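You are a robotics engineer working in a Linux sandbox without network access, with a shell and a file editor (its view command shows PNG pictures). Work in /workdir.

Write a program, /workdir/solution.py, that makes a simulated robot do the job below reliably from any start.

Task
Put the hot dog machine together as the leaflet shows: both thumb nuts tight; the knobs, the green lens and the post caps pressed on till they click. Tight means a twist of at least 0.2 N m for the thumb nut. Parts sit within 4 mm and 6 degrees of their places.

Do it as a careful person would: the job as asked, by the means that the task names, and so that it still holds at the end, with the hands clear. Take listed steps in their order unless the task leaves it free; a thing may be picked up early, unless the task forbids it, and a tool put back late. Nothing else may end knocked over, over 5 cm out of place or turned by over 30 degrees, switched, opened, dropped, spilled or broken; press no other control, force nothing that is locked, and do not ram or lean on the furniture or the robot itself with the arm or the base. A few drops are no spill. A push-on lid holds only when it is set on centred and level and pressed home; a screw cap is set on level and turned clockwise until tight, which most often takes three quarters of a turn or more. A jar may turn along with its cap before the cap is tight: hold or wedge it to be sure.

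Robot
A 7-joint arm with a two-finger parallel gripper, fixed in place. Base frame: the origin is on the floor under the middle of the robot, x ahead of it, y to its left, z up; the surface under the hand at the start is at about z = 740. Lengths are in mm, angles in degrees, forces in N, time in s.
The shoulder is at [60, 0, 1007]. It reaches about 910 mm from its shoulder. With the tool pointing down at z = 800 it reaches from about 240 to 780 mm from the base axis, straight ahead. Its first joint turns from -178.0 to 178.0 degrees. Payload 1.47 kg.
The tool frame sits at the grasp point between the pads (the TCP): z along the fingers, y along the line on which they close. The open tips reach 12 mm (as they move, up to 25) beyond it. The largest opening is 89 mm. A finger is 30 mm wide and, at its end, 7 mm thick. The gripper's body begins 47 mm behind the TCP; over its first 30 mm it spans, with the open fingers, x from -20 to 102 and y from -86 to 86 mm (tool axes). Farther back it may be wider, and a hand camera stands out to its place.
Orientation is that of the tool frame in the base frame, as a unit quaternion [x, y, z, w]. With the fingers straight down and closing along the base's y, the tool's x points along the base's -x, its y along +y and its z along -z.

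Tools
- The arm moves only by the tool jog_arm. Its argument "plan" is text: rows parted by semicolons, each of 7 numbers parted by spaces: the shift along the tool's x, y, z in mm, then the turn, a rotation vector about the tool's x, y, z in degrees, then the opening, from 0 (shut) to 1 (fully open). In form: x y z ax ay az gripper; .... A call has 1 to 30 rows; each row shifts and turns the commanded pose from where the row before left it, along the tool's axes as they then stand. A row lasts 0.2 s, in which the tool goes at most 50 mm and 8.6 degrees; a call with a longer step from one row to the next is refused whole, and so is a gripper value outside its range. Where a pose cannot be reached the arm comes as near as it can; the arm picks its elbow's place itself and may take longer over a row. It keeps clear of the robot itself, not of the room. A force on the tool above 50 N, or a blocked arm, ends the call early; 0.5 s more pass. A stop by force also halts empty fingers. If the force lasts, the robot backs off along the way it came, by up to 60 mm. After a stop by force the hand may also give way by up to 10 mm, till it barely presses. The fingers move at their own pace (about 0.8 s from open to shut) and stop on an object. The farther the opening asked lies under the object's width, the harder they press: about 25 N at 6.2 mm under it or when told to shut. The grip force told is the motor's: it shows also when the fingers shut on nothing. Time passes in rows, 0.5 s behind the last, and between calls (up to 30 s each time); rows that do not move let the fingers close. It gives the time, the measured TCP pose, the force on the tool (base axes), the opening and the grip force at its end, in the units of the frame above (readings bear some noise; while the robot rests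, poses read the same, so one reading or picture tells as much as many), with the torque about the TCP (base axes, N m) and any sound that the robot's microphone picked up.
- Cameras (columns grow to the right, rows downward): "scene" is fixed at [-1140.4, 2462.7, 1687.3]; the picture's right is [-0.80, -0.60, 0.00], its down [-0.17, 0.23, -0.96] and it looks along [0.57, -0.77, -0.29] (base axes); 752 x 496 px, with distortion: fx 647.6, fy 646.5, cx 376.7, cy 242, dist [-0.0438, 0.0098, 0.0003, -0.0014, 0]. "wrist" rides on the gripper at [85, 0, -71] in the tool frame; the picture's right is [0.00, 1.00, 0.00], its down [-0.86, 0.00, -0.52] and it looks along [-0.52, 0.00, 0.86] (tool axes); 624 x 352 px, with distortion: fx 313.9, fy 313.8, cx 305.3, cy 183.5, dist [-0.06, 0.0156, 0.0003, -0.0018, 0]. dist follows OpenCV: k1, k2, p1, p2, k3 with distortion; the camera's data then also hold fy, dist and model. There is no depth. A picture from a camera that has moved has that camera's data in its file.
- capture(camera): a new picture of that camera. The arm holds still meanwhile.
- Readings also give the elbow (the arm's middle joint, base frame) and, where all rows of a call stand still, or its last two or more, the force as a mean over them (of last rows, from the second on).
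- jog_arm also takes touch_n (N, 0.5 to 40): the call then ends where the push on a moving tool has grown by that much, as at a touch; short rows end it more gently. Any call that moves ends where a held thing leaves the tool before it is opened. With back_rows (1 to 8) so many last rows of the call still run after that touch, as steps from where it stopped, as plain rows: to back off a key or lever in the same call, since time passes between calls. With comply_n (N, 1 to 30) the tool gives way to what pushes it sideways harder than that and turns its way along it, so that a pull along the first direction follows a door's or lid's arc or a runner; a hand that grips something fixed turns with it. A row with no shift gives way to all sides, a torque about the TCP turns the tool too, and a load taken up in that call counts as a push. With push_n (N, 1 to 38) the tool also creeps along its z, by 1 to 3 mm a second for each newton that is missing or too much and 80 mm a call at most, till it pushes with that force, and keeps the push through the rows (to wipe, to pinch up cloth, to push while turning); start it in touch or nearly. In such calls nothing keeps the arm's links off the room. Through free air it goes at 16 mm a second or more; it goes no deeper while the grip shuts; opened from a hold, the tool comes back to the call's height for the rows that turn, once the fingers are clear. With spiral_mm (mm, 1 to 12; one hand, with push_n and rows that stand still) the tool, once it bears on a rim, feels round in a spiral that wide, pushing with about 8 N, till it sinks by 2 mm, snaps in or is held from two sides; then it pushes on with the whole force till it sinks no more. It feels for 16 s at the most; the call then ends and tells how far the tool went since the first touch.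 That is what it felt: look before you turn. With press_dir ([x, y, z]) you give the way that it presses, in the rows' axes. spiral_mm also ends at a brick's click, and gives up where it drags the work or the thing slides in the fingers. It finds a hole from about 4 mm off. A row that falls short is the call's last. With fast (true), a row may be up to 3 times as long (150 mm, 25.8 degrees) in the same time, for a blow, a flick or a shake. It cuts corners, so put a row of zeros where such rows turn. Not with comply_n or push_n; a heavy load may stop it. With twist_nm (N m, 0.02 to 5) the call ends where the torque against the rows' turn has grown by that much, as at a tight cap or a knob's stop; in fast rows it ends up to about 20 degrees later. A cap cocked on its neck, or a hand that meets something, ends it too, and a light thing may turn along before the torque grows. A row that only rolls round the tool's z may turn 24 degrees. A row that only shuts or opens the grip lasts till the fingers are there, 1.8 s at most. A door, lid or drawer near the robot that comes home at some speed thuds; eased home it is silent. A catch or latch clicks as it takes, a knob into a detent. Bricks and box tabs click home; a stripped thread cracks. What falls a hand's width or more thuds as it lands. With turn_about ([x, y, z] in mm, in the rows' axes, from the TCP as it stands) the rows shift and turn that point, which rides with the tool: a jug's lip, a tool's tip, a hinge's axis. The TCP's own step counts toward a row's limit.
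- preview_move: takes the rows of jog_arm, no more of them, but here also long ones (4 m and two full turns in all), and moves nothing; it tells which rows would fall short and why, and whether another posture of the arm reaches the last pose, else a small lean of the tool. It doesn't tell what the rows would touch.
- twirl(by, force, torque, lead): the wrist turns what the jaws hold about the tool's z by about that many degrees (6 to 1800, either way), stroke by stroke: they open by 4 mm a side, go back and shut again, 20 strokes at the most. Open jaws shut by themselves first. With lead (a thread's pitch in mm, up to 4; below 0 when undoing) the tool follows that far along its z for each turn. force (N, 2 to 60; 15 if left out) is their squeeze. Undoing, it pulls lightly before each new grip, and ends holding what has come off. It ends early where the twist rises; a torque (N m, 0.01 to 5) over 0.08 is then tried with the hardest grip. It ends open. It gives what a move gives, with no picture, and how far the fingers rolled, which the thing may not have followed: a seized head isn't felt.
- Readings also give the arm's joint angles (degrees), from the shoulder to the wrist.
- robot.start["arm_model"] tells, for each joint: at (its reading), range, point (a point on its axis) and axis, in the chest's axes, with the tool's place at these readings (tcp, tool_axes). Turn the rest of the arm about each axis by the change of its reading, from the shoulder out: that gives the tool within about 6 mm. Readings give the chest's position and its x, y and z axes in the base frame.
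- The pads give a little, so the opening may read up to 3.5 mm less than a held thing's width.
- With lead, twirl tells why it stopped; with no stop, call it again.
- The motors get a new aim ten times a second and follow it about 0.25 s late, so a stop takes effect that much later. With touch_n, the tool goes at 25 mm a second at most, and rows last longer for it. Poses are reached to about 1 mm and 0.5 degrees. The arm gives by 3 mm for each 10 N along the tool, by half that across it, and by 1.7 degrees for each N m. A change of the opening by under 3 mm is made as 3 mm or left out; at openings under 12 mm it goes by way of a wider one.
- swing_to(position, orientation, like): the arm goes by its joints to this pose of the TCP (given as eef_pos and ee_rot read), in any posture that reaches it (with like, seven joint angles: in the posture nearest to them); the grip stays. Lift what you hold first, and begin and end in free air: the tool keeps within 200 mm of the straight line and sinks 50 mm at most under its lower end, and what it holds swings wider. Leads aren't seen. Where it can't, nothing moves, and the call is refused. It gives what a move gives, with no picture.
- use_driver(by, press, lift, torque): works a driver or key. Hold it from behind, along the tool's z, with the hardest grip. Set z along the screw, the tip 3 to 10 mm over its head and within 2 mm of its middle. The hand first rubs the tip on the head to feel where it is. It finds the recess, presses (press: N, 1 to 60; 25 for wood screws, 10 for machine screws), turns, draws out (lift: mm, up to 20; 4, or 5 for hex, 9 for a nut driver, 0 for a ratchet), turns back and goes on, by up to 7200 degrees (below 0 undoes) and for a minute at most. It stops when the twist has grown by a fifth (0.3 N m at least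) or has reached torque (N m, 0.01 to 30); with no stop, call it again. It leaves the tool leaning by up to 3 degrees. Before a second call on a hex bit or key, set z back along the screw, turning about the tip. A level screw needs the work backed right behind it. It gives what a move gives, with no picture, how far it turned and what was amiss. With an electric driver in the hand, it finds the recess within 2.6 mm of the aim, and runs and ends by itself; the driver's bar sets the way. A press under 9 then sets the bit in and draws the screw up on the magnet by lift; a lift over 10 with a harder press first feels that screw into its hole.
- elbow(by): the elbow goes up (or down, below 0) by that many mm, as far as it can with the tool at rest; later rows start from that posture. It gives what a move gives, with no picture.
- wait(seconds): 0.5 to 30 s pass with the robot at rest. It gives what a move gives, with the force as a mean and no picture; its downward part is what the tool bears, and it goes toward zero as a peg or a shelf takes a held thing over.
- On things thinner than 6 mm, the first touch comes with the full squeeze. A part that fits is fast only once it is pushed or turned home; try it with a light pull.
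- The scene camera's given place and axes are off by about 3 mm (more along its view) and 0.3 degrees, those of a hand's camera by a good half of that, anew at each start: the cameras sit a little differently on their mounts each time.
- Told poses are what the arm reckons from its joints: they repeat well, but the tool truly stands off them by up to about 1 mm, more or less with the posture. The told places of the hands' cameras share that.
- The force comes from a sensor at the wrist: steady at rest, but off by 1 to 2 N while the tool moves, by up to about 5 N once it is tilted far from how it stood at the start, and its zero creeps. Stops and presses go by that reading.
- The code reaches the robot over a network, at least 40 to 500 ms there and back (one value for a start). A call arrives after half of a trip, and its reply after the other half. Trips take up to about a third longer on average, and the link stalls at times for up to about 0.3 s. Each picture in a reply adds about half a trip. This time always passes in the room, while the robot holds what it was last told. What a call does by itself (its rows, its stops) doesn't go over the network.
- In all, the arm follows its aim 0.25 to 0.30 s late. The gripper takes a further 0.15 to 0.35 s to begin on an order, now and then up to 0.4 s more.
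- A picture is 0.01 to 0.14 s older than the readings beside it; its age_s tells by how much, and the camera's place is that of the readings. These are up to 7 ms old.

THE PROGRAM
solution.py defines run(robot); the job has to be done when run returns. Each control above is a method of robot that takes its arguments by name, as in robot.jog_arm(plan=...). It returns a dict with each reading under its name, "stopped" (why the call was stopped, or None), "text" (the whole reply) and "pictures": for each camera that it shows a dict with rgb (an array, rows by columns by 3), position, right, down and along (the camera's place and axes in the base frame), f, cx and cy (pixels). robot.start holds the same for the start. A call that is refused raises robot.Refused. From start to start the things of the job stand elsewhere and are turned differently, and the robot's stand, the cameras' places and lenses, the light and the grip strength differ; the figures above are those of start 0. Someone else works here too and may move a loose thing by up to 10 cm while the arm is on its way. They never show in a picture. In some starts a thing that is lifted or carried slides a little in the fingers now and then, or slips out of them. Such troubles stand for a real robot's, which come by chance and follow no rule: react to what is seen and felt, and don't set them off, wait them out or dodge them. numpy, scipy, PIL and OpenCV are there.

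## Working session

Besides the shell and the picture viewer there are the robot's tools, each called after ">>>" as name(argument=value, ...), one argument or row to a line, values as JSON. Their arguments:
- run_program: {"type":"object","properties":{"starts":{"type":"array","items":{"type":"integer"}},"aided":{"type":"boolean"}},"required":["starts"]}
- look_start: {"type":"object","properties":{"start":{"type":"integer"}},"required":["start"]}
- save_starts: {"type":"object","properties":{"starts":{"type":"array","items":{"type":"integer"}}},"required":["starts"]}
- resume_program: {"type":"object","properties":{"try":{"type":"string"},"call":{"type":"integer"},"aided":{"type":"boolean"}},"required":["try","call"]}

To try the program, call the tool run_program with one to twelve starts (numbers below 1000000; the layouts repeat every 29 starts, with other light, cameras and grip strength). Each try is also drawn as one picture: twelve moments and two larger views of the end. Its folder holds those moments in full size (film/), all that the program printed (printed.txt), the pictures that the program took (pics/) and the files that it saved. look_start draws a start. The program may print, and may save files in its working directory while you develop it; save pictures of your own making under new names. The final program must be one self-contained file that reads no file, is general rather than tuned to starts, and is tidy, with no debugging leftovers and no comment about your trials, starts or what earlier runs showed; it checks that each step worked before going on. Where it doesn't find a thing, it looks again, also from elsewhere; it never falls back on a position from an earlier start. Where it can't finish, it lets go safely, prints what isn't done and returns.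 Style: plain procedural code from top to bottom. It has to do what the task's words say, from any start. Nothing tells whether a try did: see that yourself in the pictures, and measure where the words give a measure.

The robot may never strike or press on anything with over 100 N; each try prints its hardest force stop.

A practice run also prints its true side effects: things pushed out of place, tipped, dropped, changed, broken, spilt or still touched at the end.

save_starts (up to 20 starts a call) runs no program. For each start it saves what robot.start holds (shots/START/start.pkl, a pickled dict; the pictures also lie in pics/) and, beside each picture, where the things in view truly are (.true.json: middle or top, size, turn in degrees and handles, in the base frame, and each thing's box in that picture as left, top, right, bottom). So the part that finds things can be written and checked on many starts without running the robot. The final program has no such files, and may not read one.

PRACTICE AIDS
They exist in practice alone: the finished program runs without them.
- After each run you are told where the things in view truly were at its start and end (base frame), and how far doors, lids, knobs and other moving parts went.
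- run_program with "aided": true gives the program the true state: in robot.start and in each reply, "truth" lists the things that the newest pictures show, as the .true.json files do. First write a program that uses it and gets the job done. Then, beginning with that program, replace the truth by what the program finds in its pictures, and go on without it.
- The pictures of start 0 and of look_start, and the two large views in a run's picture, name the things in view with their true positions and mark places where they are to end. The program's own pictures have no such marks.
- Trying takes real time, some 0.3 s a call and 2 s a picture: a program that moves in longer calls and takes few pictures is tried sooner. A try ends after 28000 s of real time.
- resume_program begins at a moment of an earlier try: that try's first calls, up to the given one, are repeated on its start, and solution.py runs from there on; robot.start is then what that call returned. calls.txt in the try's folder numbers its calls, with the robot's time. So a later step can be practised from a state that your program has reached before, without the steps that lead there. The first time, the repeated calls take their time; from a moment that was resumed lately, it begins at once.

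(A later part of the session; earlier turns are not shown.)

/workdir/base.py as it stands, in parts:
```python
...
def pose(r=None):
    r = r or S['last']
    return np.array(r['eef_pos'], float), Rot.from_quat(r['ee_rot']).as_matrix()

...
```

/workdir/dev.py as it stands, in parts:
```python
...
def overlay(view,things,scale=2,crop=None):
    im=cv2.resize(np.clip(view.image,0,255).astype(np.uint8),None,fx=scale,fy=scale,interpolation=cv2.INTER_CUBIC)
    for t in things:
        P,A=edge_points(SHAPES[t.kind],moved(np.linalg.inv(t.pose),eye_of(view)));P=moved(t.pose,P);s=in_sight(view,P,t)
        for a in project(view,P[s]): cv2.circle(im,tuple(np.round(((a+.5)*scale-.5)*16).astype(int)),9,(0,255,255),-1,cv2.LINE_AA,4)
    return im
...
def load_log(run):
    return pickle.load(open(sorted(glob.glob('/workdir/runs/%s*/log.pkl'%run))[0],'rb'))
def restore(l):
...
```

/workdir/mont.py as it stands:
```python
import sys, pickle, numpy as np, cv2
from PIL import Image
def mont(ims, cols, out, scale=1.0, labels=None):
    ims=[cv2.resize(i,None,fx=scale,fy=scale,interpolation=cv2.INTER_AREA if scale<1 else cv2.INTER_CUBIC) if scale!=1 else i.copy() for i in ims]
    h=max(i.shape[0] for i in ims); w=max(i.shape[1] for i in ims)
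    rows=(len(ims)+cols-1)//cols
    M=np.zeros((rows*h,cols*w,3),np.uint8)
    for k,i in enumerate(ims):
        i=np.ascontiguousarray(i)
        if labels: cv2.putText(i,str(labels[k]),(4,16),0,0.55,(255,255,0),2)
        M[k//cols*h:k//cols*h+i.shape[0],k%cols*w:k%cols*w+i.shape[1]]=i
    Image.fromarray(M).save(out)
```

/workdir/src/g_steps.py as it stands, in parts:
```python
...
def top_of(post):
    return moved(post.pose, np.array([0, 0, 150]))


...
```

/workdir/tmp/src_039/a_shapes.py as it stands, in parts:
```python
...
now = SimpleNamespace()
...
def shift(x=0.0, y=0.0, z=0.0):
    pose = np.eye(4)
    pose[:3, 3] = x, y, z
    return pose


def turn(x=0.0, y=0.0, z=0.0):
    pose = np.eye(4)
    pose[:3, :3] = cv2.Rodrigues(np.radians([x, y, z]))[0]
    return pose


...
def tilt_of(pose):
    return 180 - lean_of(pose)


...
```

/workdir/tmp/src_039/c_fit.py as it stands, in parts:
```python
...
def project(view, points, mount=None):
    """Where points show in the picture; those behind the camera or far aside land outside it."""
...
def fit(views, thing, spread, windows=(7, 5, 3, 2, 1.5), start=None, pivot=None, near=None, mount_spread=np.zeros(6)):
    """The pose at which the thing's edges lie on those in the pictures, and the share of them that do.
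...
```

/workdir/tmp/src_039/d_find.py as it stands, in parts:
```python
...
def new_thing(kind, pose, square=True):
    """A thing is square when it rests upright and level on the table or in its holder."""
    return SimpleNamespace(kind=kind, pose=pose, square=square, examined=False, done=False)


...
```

View /workdir/tmp/a.png

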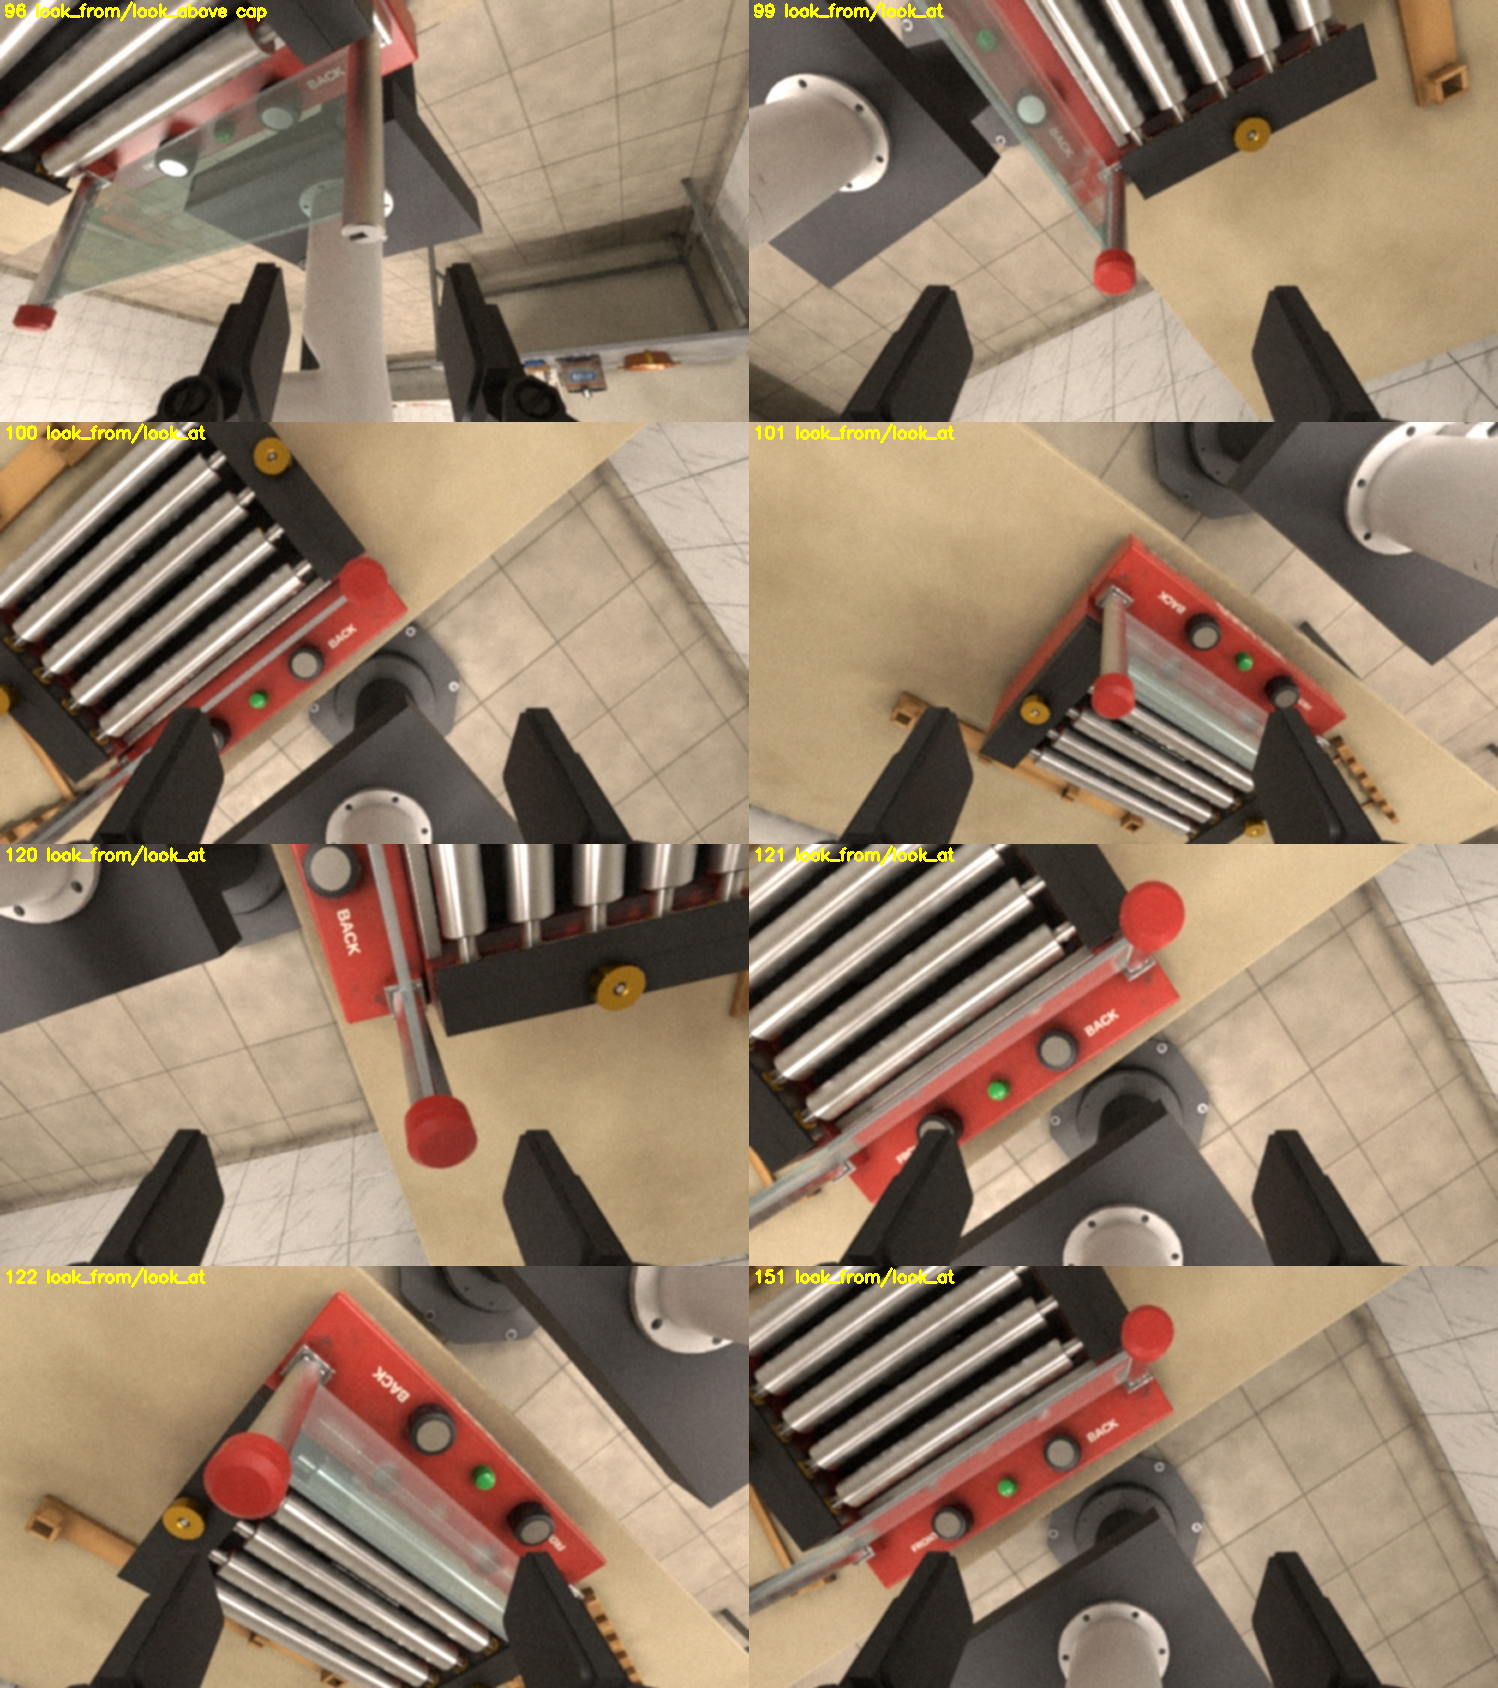

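```bash
cd /workdir && export OMP_NUM_THREADS=1; cat > t65.py <<'E'
from dev import *
L=load_log('039_start164');vs=[restore(l) for l in L[120:123]+L[150:153]]
post=min((t for t in now.things if t.kind=='post'),key=lambda t:t.pose[1,3]);top=top_of(post);print(top)
best=[]
for z in (-8,-4,0):
  for rx,ry in ((0,0),(10,0),(-10,0),(0,10),(0,-10)):
    c=new_thing('cap',shift(*top+[0,0,z])@turn(rx,ry));p,q=fit(vs,c,[3,3,4,10,10,0]);best.append((q,p))
for q,p in sorted(best,key=lambda b:-b[0])[:4]: print(round(q,2),p[:3,3]-top,p[:3,2],tilt_of(p))
c.pose=max(best,key=lambda b:b[0])[1]
ims=[]
for v in vs[:3]:
    im=overlay(v,[c],4);u=(project(v,c.pose[None,:3,3])[0]*4).astype(int);ims.append(np.ascontiguousarray(im[max(u[1]-200,0):u[1]+200,u[0]-200:u[0]+200]))
mont([cv2.resize(i,(400,400)) for i in ims],3,'tmp/a.png',1)
E
python3 t65.py; grep -h -A9 "== cap" runs/039*/notes.txt runs/027*/notes.txt | grep -E "== cap|feel_down|spiral|push_down" | awk '/== cap/{printf "\n%s ", $NF=="fit_part"?"lean " $(NF-1):"down"} /feel_down/{sub(/.*feel_down True/,"");printf "%s |",$0} /spiral/{match($0,/first touch.: \[[^]]*\]/);a=substr($0,RSTART+13,RLENGTH-13);match($0,/ F \[[^]]*\]/);printf " SP%s%s",a,substr($0,RSTART,RLENGTH)} /push_down/{sub(/.*push_down None/,"");printf "%s",$0}' | cut -c1-190
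```

```text
[ 300.14 -181.5   945.  ]
0.63 [ 0.47  0.   -6.08] [-0.01 -0.01  1.  ] 0.7769672672333741
0.61 [ 0.44 -0.09 -6.05] [-0.01  0.01  1.  ] 0.5197953749373028
0.61 [ 0.44 -0.08 -6.04] [-0.01  0.    1.  ] 0.48210059272042827
0.6 [ 0.44 -0.09 -6.05] [-0.01  0.    1.  ] 0.5026051965564307

lean 0 
lean 0  [ 0.5 -0.2  2.  -0.1  0.1 -0.2] | excess 1.2 | excess -0.3
lean 0  [ 0.  -1.   2.1 -0.3 -0.1 -0. ] | excess 1.3 | excess -0.3
lean 0  [ 0.6  0.2  1.7  0.  -0.  -0.1] | excess 1.6 | excess 0.2
lean 0  [ 0.9 -0.4  1.7 -0.  -0.  -0.1] | excess 1.5 | excess 0.4
lean 0  [ 1.3  0.   2.1 -0.   0.1  0.1] | excess 1.2 | excess -0.3
lean 0  [ 1.5 -0.3  2.  -0.2  0.1 -0.1] | excess 0.9 | excess -0.4
lean 0  [0.6 0.1 2.  0.1 0.2 0.1] | excess 1.6 | excess 0.2
lean 8  [ 0.9 -0.5  2.1  0.2  0.1  0.1] | excess 1.8 | excess 0.4
lean 0  [ 1.  -0.   1.9  0.2  0.1 -0.3] | excess 1.3 | excess 0.0
down  [ 0.5  0.3  0.4  0.2 -0.   0. ] |
lean 0  [ 0.9  0.4  1.9 -0.3 -0.1 -0.2] | excess 1.1 | excess -0.1
lean 8  [ 0.9 -1.   2.1 -0.1  0.   0.1] | excess 1.3 | excess -1.1
lean 23  [ 0.1  0.5  2.5 -0.2  0.   0.2] | excess 2.3 | excess -0.0
lean 0  [ 0.7 -0.3  1.8  0.2  0.1  0.1] | excess 1.6 | excess -0.0
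lean 0  [ 1.4 -0.3  1.9  0.4  0.1 -0.2] | excess 1.4 | excess 0.2
lean 0  [ 0.6  0.2  2.   0.2 -0.1  0.1] | excess 1.8 | excess 0.1
lean 0  [ 1.5 -0.1  1.8 -0.2 -0.   0. ] | excess 1.8 | excess 0.3
lean 8  [ 0.4  0.2  1.5  0.  -0.1  0.2] | excess 1.5 | excess -0.5
lean 30  [ 0.4  0.1  8.2  0.1 -0.1 -0.3] | SP [0.0, -0.6, -6.0] F [0.4, -0.1, -0.1] [ 1.7 -0.6  2.   0.2  0.2 -0.1] excess 6.1 | excess 5.3
lean 0  [ 0.8 -0.   1.6 -0.  -0.2  0. ] | excess 1.6 | excess 1.3
lean 30  [ 1.   0.4  8.5  0.  -0.  -0.1] | SP [3.2, 0.6, -5.6] F [0.5, 0.4, 3.1] [ 3.   4.   2.7  0.2 -0.8  0. ] excess 2.7 | excess 0.6
lean 0  [-1.1 -0.4  2.4 -0.  -0.1 -0. ] | excess 1.7 | excess 0.4
lean 0  [ 1.3 -0.2  1.6 -0.1 -0.   0.1] | excess 1.6 | excess 1.6
lean 0  [ 1.2  0.1  2.  -0.  -0.1 -0.2] | excess 1.7 | excess 0.4
lean 0  [ 0.5  0.2  1.9 -0.3  0.1  0.4] | excess 1.6 | excess 0.2
lean 0  [ 0.4 -1.   2.  -0.1  0.  -0.1] | excess 1.3 | excess -0.0
lean 8  [ 0.9  1.2  1.9 -0.2 -0.1 -0.2] | excess 1.6 | excess -0.6
lean 0  [1.  0.6 2.  0.2 0.1 0.2] | excess 1.6 | excess -0.0
lean 0  [ 0.1  1.   2.  -0.  -0.3 -0.2] | excess 1.8 | excess -0.0
lean 0  [ 0.1  0.3  1.9  0.1 -0.2  0. ] | excess 1.7 | excess 0.5
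lean 23  [ 0.2  0.4  1.5  0.1 -0.1 -0.1] | excess 2.5 | excess 0.9
lean 0  [ 1.8 -0.3  2.4  0.1 -0.2  0. ] | excess 1.6 | excess 1.3
lean 0  [ 1.7  0.4  2.3 -0.  -0.3  0.1] | excess 1.2 | excess -0.2
lean 0  [-0.6 -0.7  1.8 -0.3 -0.2 -0.3] | excess 1.0 | excess -0.6
lean 0  [ 0.8 -0.6  2.1  0.2 -0.  -0.1] | excess 1.3 | excess -0.2
lean 0  [-0.5  0.2  1.5 -0.1 -0.4  0.1] | excess 2.2 | excess 0.6
lean 15  [-2.6  0.   1.7 -0.1 -0.1 -0.1] | excess 2.6 | excess 0.6
```

View /workdir/tmp/a.png

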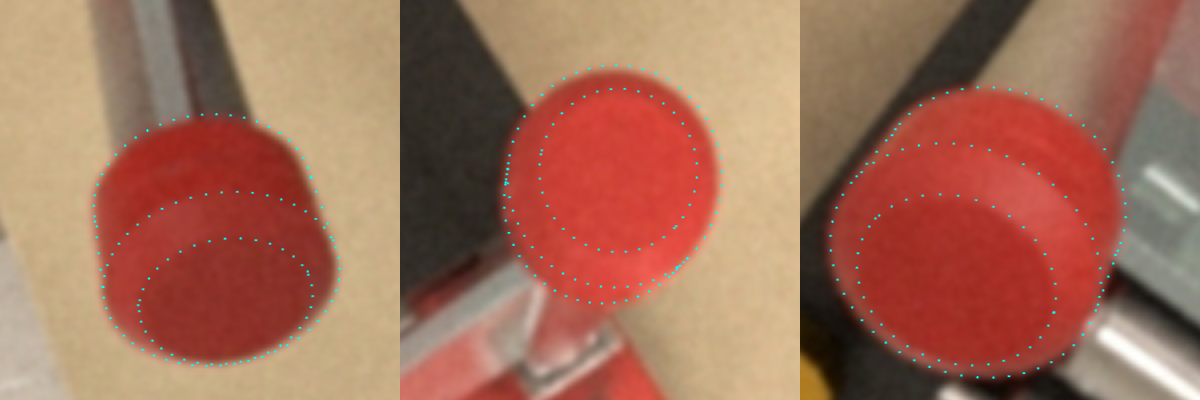

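```bash
cd /workdir && wc -l src/* && cat src/g_steps.py
```

```text
  256 src/a_shapes.py
  236 src/b_arm.py
  111 src/c_fit.py
  283 src/d_find.py
  153 src/e_plan.py
  198 src/f_survey.py
  403 src/g_steps.py
 1640 total
# ---------------------------------------------------------------- handling a part

# From how far back a long part is looked at before it is gripped.
HOVER = {'roller': 150, 'tray': 120, 'strip': 80, 'cover': 90, 'pane': 110}
# Other poses that a part could be mistaken for from afar, in its own frame.
LIKENESSES = {'strip': [shift(-11.6), shift(11.6)], 'cover': [shift(y=14) @ turn(z=180)],
              'roller': [shift(z=12), shift(z=-12), turn(y=4), turn(y=-4)]}
# How well a long part has to fit a picture, since many of its edges still do after it has slid lengthwise.
CLEAR_FIT = {'tray': 0.55, 'cover': 0.5, 'strip': 0.45, 'post': 0.42}
CLICKING = ('lens', 'knob', 'cap')


def look_above(pose, kind):
    """A picture with the open hand drawn back from a grip pose."""
    return look_from(pose @ shift(z=-HOVER.get(kind, 60)), FULL_OPENING if kind in HOVER else 50)


def in_holder(part):
    return part.kind in HOLDER_SLOTS and part.square


def refit(view, part, start):
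    """A loose part's pose by a new picture, and how well it fits there."""
    if in_holder(part):
        return fit([view], part, STANDING_SPREAD[part.kind], start=start)
    return fit([view], part, [3, 3, 0, 0, 0, 1.5], start=start, pivot=shift(*middle_of(part.kind, start)))


def confirm(view, part, far, likenesses=()):
    """Sets a loose part's pose by a new picture; raises if it does not lie as it was thought to."""
    pose, quality = refit(view, part, part.pose)
    least = CLEAR_FIT.get(part.kind, 0.3) if part.square and now.daring < 4 else 0.3
    if quality < least or apart(pose, part.pose) > far or any(refit(view, part, pose @ other)[1] > quality + 0.08 for other in likenesses):
        raise Mishap('the %s is not where it was' % part.kind)
    part.pose = pose


def pick_up(plan):
    part = plan.part
    confirm(look_above(part.pose @ plan.pick, part.kind), part, 12, [] if part.examined else LIKENESSES.get(part.kind, []))
    goal = part.pose @ plan.pick
    if in_holder(part):
        tip, upright = shift(z=tip_depth(plan.width)), frame(yaw=yaw_of(part.pose)) @ plan.pick
        goal = shift(*(goal @ tip)[:3, 3] - (upright @ tip)[:3, 3]) @ upright
    set_grip(plan.opening)
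    travel(shift(z=34) @ goal)
    if feel_down(34, 6, 5):
        if tool_pose()[2, 3] > goal[2, 3] + 2.5:
            raise Mishap('the fingers met something beside the %s' % part.kind)
        move([shift(z=1) @ now.aim])
    if part.kind != 'roller' and not obscured(now.aim, part):
        confirm(take_view(), part, 5)
    set_grip(0)
    if abs(now.reply['opening'] - plan.width) > 3.6:
        set_grip(plan.opening)
        raise Mishap('the fingers missed the %s' % part.kind)
    offset = step_between(tool_pose(), part.pose @ plan.pick) * [1, 0, 1, 0, 1, 0]
    now.held, now.width, now.grasp = part, plan.width, step_pose(offset) @ np.linalg.inv(plan.hand)
    now.origin = part.pose @ plan.pick @ np.linalg.inv(plan.hand)
    move([shift(z=16) @ now.aim], 8)


def holding(pose):
    """The tool's pose that puts the held part at a pose."""
    return pose @ np.linalg.inv(now.grasp)


def height_above(place):
    return (tool_pose() @ now.grasp)[2, 3] - place[2, 3]


def still_held():
    return abs(now.reply['opening'] - now.width) < 3.6


def check_hold():
    if not still_held():
        raise Mishap('the %s slipped out of the fingers' % now.held.kind)


def let_go(pose):
    """Opens the fingers as far as there is room, leaving the part at a pose, and draws them off."""
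    part = now.held
    part.pose, now.held = pose, None
    gaps = [gap for gap in (4, 3) if clearance(now.aim, hand_points(now.width + 2 * gap), [part]) > 1
            and distance_to(SHAPES[part.kind], moved(np.linalg.inv(now.grasp), hand_points(now.width + 2 * gap))).min() > 2]
    set_grip(now.width + 2 * max(gaps, default=2))
    top, from_under = moved(pose, skin_of(part.kind))[:, 2].max(), now.aim @ shift(z=-25 * now.aim[2, 1] ** 2)
    move([from_under, shift(z=max(top + 20 - TABLE - over_table(from_under, now.width), 10)) @ from_under], 12)


def set_down(pose):
    travel(holding(shift(z=22) @ pose))
    check_hold()
    feel_down(30, 3, 3)
    let_go(pose)


def has_entered(kind, height):
    return height < (ENTRY[kind] + ENTERED.get(kind, 0)) / 2


def see_held():
    """Sees how the held part sits in the fingers now, as it may have slid down or tipped."""
    view, part = take_view(), now.held
    pads = view.tool @ shift(z=tip_depth(now.width) - 8)
    starts = [shift(z=-slide) @ pads @ turn(y=tip) @ np.linalg.inv(pads) @ view.tool @ now.grasp for slide, tip in product((0, 4, 8), (0, -4, 4))]
    fits = [fit([view], part, [3, 0, 3, 0, 2, 0], start=start, pivot=pads) for start in starts]
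    pose, quality = max(fits, key=lambda option: option[1])
    if quality > 0.5:
        now.grasp = np.linalg.inv(view.tool) @ pose


def lower_into(place, kind):
    """Lowers the held part by touch, and feels round for the way in if it stops short."""
    part = now.held
    for spiral, twist in ((3, 0), (4, 5), (6, -5)):
        # The square foot of a post that has fallen may be turned a little more than was seen.
        travel(holding(shift(z=ENTRY[kind] + 16) @ place @ turn(z=twist * (kind == 'post' and part.examined))))
        now.clicked = sank = False
        feel_down(ENTRY[kind] + 22, 5, 2)
        check_hold()
        if height_above(place) > ENTERED.get(kind, 0) + 2.5:
            push_down(10, spiral_mm=spiral)
            sank = 'it sank' in str(now.reply['stopped'])
            check_hold()
        if has_entered(kind, height_above(place)) or (now.clicked and kind in CLICKING) or (sank and kind == 'strip'):
            return
        move([shift(z=14) @ now.aim], 8)
        if part.kind == 'post':
            see_held()
    raise Mishap('the %s did not go in' % part.kind)


def press_on(part):
    """Feels with the shut fingers whether the part sits as deep as it should, and presses it if it has to click or stands high."""
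    x = moved(np.linalg.inv(part.pose), now.aim[:3, 3] + tip_depth(0) * now.aim[:3, 2])[0]
    spot = {'cover': (45, 0, 23), 'strip': (24 * np.sign(x), 0, 28), 'lens': (0, 0, 14.3)}.get(part.kind, (0, 0, bounds(part.kind)[1][2]))
    axes = shift(*-now.aim[:3, 3]) @ now.aim
    press = shift(*moved(part.pose, np.array(spot))) @ axes @ shift(np.clip(200 * axes[2, 0], -13, 13), 0, -tip_depth(0))
    set_grip(0)
    for force in (30, 38) if part.kind in CLICKING else (None, 12):
        move([shift(z=ENTERED.get(part.kind, 0) + 9) @ press], 15)
        touched = feel_down(ENTERED.get(part.kind, 0) + 14, 4, 2)
        if touched and force:
            push_down(force)
            if part.kind in CLICKING and not now.clicked:
                push_down(force, np.array(now.reply['contact_force']) * [0.15, 0.15, 0])
        excess = tool_pose()[2, 3] - press[2, 3]
        move([shift(z=20) @ press], 15)
        if touched and abs(excess) < 2.6 and (now.clicked or part.kind not in CLICKING):
            return
    raise Mishap('the %s does not sit right' % part.kind)


def screw_tight(nut):
    """Spins the nut down its stud till the wrist has felt it take half again the twist that is asked."""
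    side, turned = bearing(nut.pose[:3, 3]), 0

    def over_nut(height):
        return shift(*nut.pose[:3, 3] + [0, 0, height]) @ downward(side) @ shift(z=-tip_depth(26))

    travel(over_nut(32))
    set_grip(35)
    for _ in range(14):
        move([over_nut(3 + max(ENTERED['nut'] - turned / 360, 0))], 10)
        now.reply = now.robot.twirl(by=720 if turned < 2000 else 240, force=20, torque=0.3, lead=1.0)
        now.aim, tight = tool_pose(), 'torque asked' in str(now.reply['stopped'])
        turned += float(now.reply['fingers rolled'])
        set_grip(35)
        unwind()
        if tight:
            move([over_nut(32)], 12)
            return
    raise Mishap('the nut did not get tight')


def view_post(post, tool):
    """Sees how a post in the machine leans, with the hand turned like the tool pose; gives the picture."""
    view = look_above(shift(*top_of(post) - tool[:3, 3]) @ tool, 'post')
    post.pose, _ = fit([view], post, [0.3, 0.3, 0, 2, 2, 0], near=top_of(post))
    return view


def top_of(post):
    return moved(post.pose, np.array([0, 0, 150]))


def find_groove(middle, sideways, heights, end):
    """Lets one corner of the pane into its post's groove by short trials; tells whether it went in."""
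    def hold_pane(height):
        heights[end] = height
        slopes = np.degrees([heights[1] - heights[0], sideways[0] - sideways[1]]) / 296
        move([holding(middle @ shift(6 * end - 3, np.mean(sideways), np.mean(heights)) @ turn(0, *slopes))], 5)
        return np.array(now.reply['moment']) @ middle[:3, 1]

    for sideways[end] in (0, 0.8, -0.8, 1.6, -1.6, 2.4, -2.4, 0.4, -0.4, 1.2, -1.2, 3.2, -3.2):
        at_rest = hold_pane(3)
        if all(abs(hold_pane(height) - at_rest) < 0.08 for height in (0, -1.5, -3, -4.5, -6)):
            return True
        hold_pane(3)
    return False


def lower_pane(place, tops):
    """Feels for the posts' tops with the pane's edge, then lets it into the grooves, one corner after the other."""
    travel(holding(shift(z=ENTRY['pane'] + 16) @ place))
    tops = sorted(tops, key=lambda top: -top @ place[:3, 0])
    middle = frame(*np.mean(tops, 0), np.degrees(np.arctan2(*(tops[0] - tops[1])[1::-1])))
    for _ in range(3):
        move([holding(middle @ shift(0, 4.5, 14))], 10)
        if feel_down(24, 6, 2):
            now.grasp = now.grasp @ step_pose(step_between(tool_pose() @ now.grasp, middle) * [0, 0, 1, 0, 1, 0])
            move([shift(z=7) @ now.aim])
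            sideways, heights = [0, 0], [3, 9]
            if all(find_groove(middle, sideways, heights, end) for end in (0, 1)):
                move([middle @ shift(-3) @ np.linalg.inv(middle) @ now.aim], 3)
                feel_down(ENTRY['pane'], 6, 4)
        check_hold()
        if height_above(place) < 8:
            return
        move([shift(z=20 - height_above(middle)) @ now.aim], 10)
    raise Mishap('the pane did not go into the grooves')


def sits_on(part, place):
    """Whether a small part is on its pin already; it may be fast there, and must not be pulled."""
    return part.kind in ROUND and tilt_of(part.pose) < 15 and apart(part.pose, place) < 5 and has_entered(part.kind, part.pose[2, 3] - place[2, 3])


def fit_part(plan):
    """Takes a part to its place, makes it fast and checks it there."""
    part, place = plan.part, plan.place
    posts = [thing for thing in now.things if thing.kind == 'post' and thing.done]
    if part.kind == 'pane':
        for post in posts:
            view_post(post, place @ plan.hand)
    if part.kind == 'cap':
        post = min(posts, key=lambda post: apart(post.pose, place))
        view_post(post, place @ plan.hand)
        place = shift(*(top_of(post) - place[:3, 3]) * [1, 1, 0]) @ place
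    if sits_on(part, place):
        part.pose = place
        travel(shift(z=40) @ place @ plan.hand)
    else:
        pick_up(plan)
        if part.kind == 'pane':
            lower_pane(place, [top_of(post) for post in posts])
        else:
            lower_into(place, part.kind)
        let_go(place)
    if part.kind == 'nut':
        screw_tight(part)
    press_on(part)


def plan_stroke(part, spot, heading, length):
    """How the shut fingers can push a part at a spot along a heading: the cost, the pose to start from and the stroke."""
    way, poses = turn(z=heading)[:3, 0], []
    for side, pitch in product(range(0, 360, 90), (0, 15, 30, 45, -30, -45)):
        pose = shift(*spot) @ downward(heading + side, pitch) @ shift(z=-tip_depth(0))
        pose = shift(z=spot[2] - TABLE - over_table(pose, 0)) @ pose
        while distance_to(SHAPES[part.kind], moved(np.linalg.inv(part.pose) @ pose, hand_points(0))).min() < 6:
            pose = shift(*-3 * way) @ pose
        if all(in_reach(later) and clearance(later, hand_points(0), [part]) > 1 for later in (shift(*s * length * way) @ pose for s in (0.5, 1))):
            poses.append(pose)
    best = best_pose(poses, part, 0, (0,), 1)
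    return best and (best[0], best[1], length * way)


def plan_sweep(cover):
    """A stroke that sweeps a cover upright which has keeled over on the table."""
    heights = moved(cover.pose, skin_of('cover'))[:, 2]
    if cover.kind != 'cover' or not 25 < tilt_of(cover.pose) < 110 or heights.min() > TABLE + 4:
        return None
    heading = np.degrees(np.arctan2(-cover.pose[1, 2], -cover.pose[0, 2]))
    if clearance(shift(*25 * turn(z=heading)[:3, 0]) @ cover.pose, skin_of('cover'), [cover]) > 0:
        return plan_stroke(cover, np.r_[middle_of('cover', cover.pose)[:2], heights.max() - 5], heading, 42)


def plan_shove(part):
    """A stroke that pushes a part out of a corner where the fingers can't get round it."""
    middle, skin, options = middle_of(part.kind, part.pose), moved(part.pose, skin_of(part.kind)), []
    reach, hand = skin[np.linalg.norm(skin - middle, axis=1).argmax()] - middle, hand_points(40)
    sides = np.degrees(np.arctan2(reach[1], reach[0])) + np.arange(0, 360, 30 if part.kind in ROUND else 180)
    for heading in range(0, 360, 15):
        way = turn(z=heading)[:3, 0]
        if within_table(middle + 60 * way) > 0 and all(clearance(shift(*length * way + [0, 0, 3]), skin, [part]) > 0 for length in (15, 30, 45)):
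            room = sum(max(clearance(shift(*middle + length * way + [0, 0, 25]) @ downward(side), hand, [part]) for side in sides) for length in (40, 80))
            for share in (0,) if part.kind in ROUND else (0, -0.6, 0.6):
                spot = middle + share * reach
                spot[2] = skin[np.linalg.norm((skin - spot)[:, :2], axis=1) < 20, 2].min() + 3
                if stroke := plan_stroke(part, spot, heading, 46):
                    options.append((stroke[0] - room + 10 * abs(share), *stroke[1:]))
    return min(options, key=lambda option: option[0], default=None)


def push_along(start, stroke):
    go_to(shift(z=40) @ start)
    set_grip(0)
    if not feel_down(40, 6, 5):
        follow([shift(*stroke) @ now.aim], 4, touch_n=8)
    move([shift(z=40) @ now.aim], 15)


# ---------------------------------------------------------------- the job

def back_off():
    """After a mishap: finds out whether the part is still held, and draws the hand up."""
    stuck = 'out of reach' in now.reply['text']
    if now.held:
        set_grip(0)
        now.held.pose = tool_pose() @ now.grasp
        now.held = now.held if still_held() else None
    follow([drawn_in(shift(z=25) @ now.aim)], 10)
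    if stuck and not now.held:
        straighten()


def put_back():
    """Sets the held part down where it came from, or on the free patch if that was no good place."""
    part = now.held
    if in_holder(part):
        lower_into(now.origin, 'holder')
        let_go(now.origin)
    else:
        put = None if part.square else best_put(part, np.linalg.inv(now.grasp), now.width, table_spots(part.kind, tilts_for(part)[0]), True)
        set_down(put[1] if put else now.origin)
    return True


def find_again():
    """Empties the hand and sees where the part that was being handled lies now."""
    if now.held:
        put_back()
    part, now.target = now.target, None
    now.things = [thing for thing in now.things if thing is not part]
    now.lost[part.kind] = middle_of(part.kind, part.pose)
    search(part.kind)


def cheapest(plans):
    return min(filter(None, plans), key=lambda plan: plan.cost, default=None)


def do_step(kind, place):
    """Puts a part of the kind in its place, or else makes one easier to take; tells whether the place is filled."""
    if now.target:
        find_again()
    if not loose(kind) and not persist(4, search, kind):
        raise Lost('no %s was found' % kind)
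    parts = [part for part in loose(kind) if part.examined] or loose(kind)
    if now.free_patch is None:
        now.free_patch = frame(*parts[0].pose[:2, 3], TABLE, yaw_of(parts[0].pose))
    as_it_lies = kind in ('tray', 'roller', 'post') and now.chance.uniform(2, 8) > now.daring
    ready = [part for part in parts if part.square or as_it_lies or sits_on(part, place)]
    fitting = cheapest(plan_fitting(part, place) for part in ready)
    plan = fitting or cheapest(map(plan_setting_down, parts))
    part = now.target = plan.part if plan else parts[0]
    if fitting:
        fit_part(plan)
        if kind == 'post':
            part.pose = plan.place @ turn(z=groove_turn(part, [view_post(part, downward(bearing(place[:3, 3])))], 90))
        part.square, part.examined, now.target = True, True, None
        part.done = kind != 'post' or np.allclose(part.pose, place)
    elif stroke := plan_sweep(part) or (not plan and part.examined and part.kind != 'pane' and plan_shove(part)):
        push_along(*stroke[1:])
    elif plan:
        pick_up(plan)
        set_down(plan.place)
    else:
        raise Mishap('there is no way to grip the %s' % kind)
    return part.done


def persist(tries, action, *arguments):
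    """Repeats an action, each time a little differently, till it tells that it is done."""
    for attempt in range(tries):
        now.daring = min(attempt, 5)
        try:
            if action(*arguments):
                return True
        except Mishap as mishap:
            print('Trouble:', mishap)
            back_off()
    return False


def run(robot):
    now.robot, now.reply, now.grip, now.clicked, now.chance = robot, robot.start, FULL_OPENING, False, np.random.default_rng(0)
    now.aim, now.held, now.target, now.free_patch, now.lost = tool_pose(), None, None, None, {}
    steps = places()
    try:
        if persist(4, survey):
            while steps and persist(16, do_step, steps[0][0], now.machine.pose @ steps[0][1]):
                steps.pop(0)
    except Lost as loss:
        print('Trouble:', loss)
    if now.held and not persist(2, put_back):
        feel_down(400, 3, 5)
        set_grip(now.width + 6)
    follow([drawn_in(shift(z=1100 - now.aim[2, 3]) @ now.aim)])
    print('Not done: ' + ', '.join(kind for kind, _ in steps) if steps else 'The hot dog machine is put together.')
```

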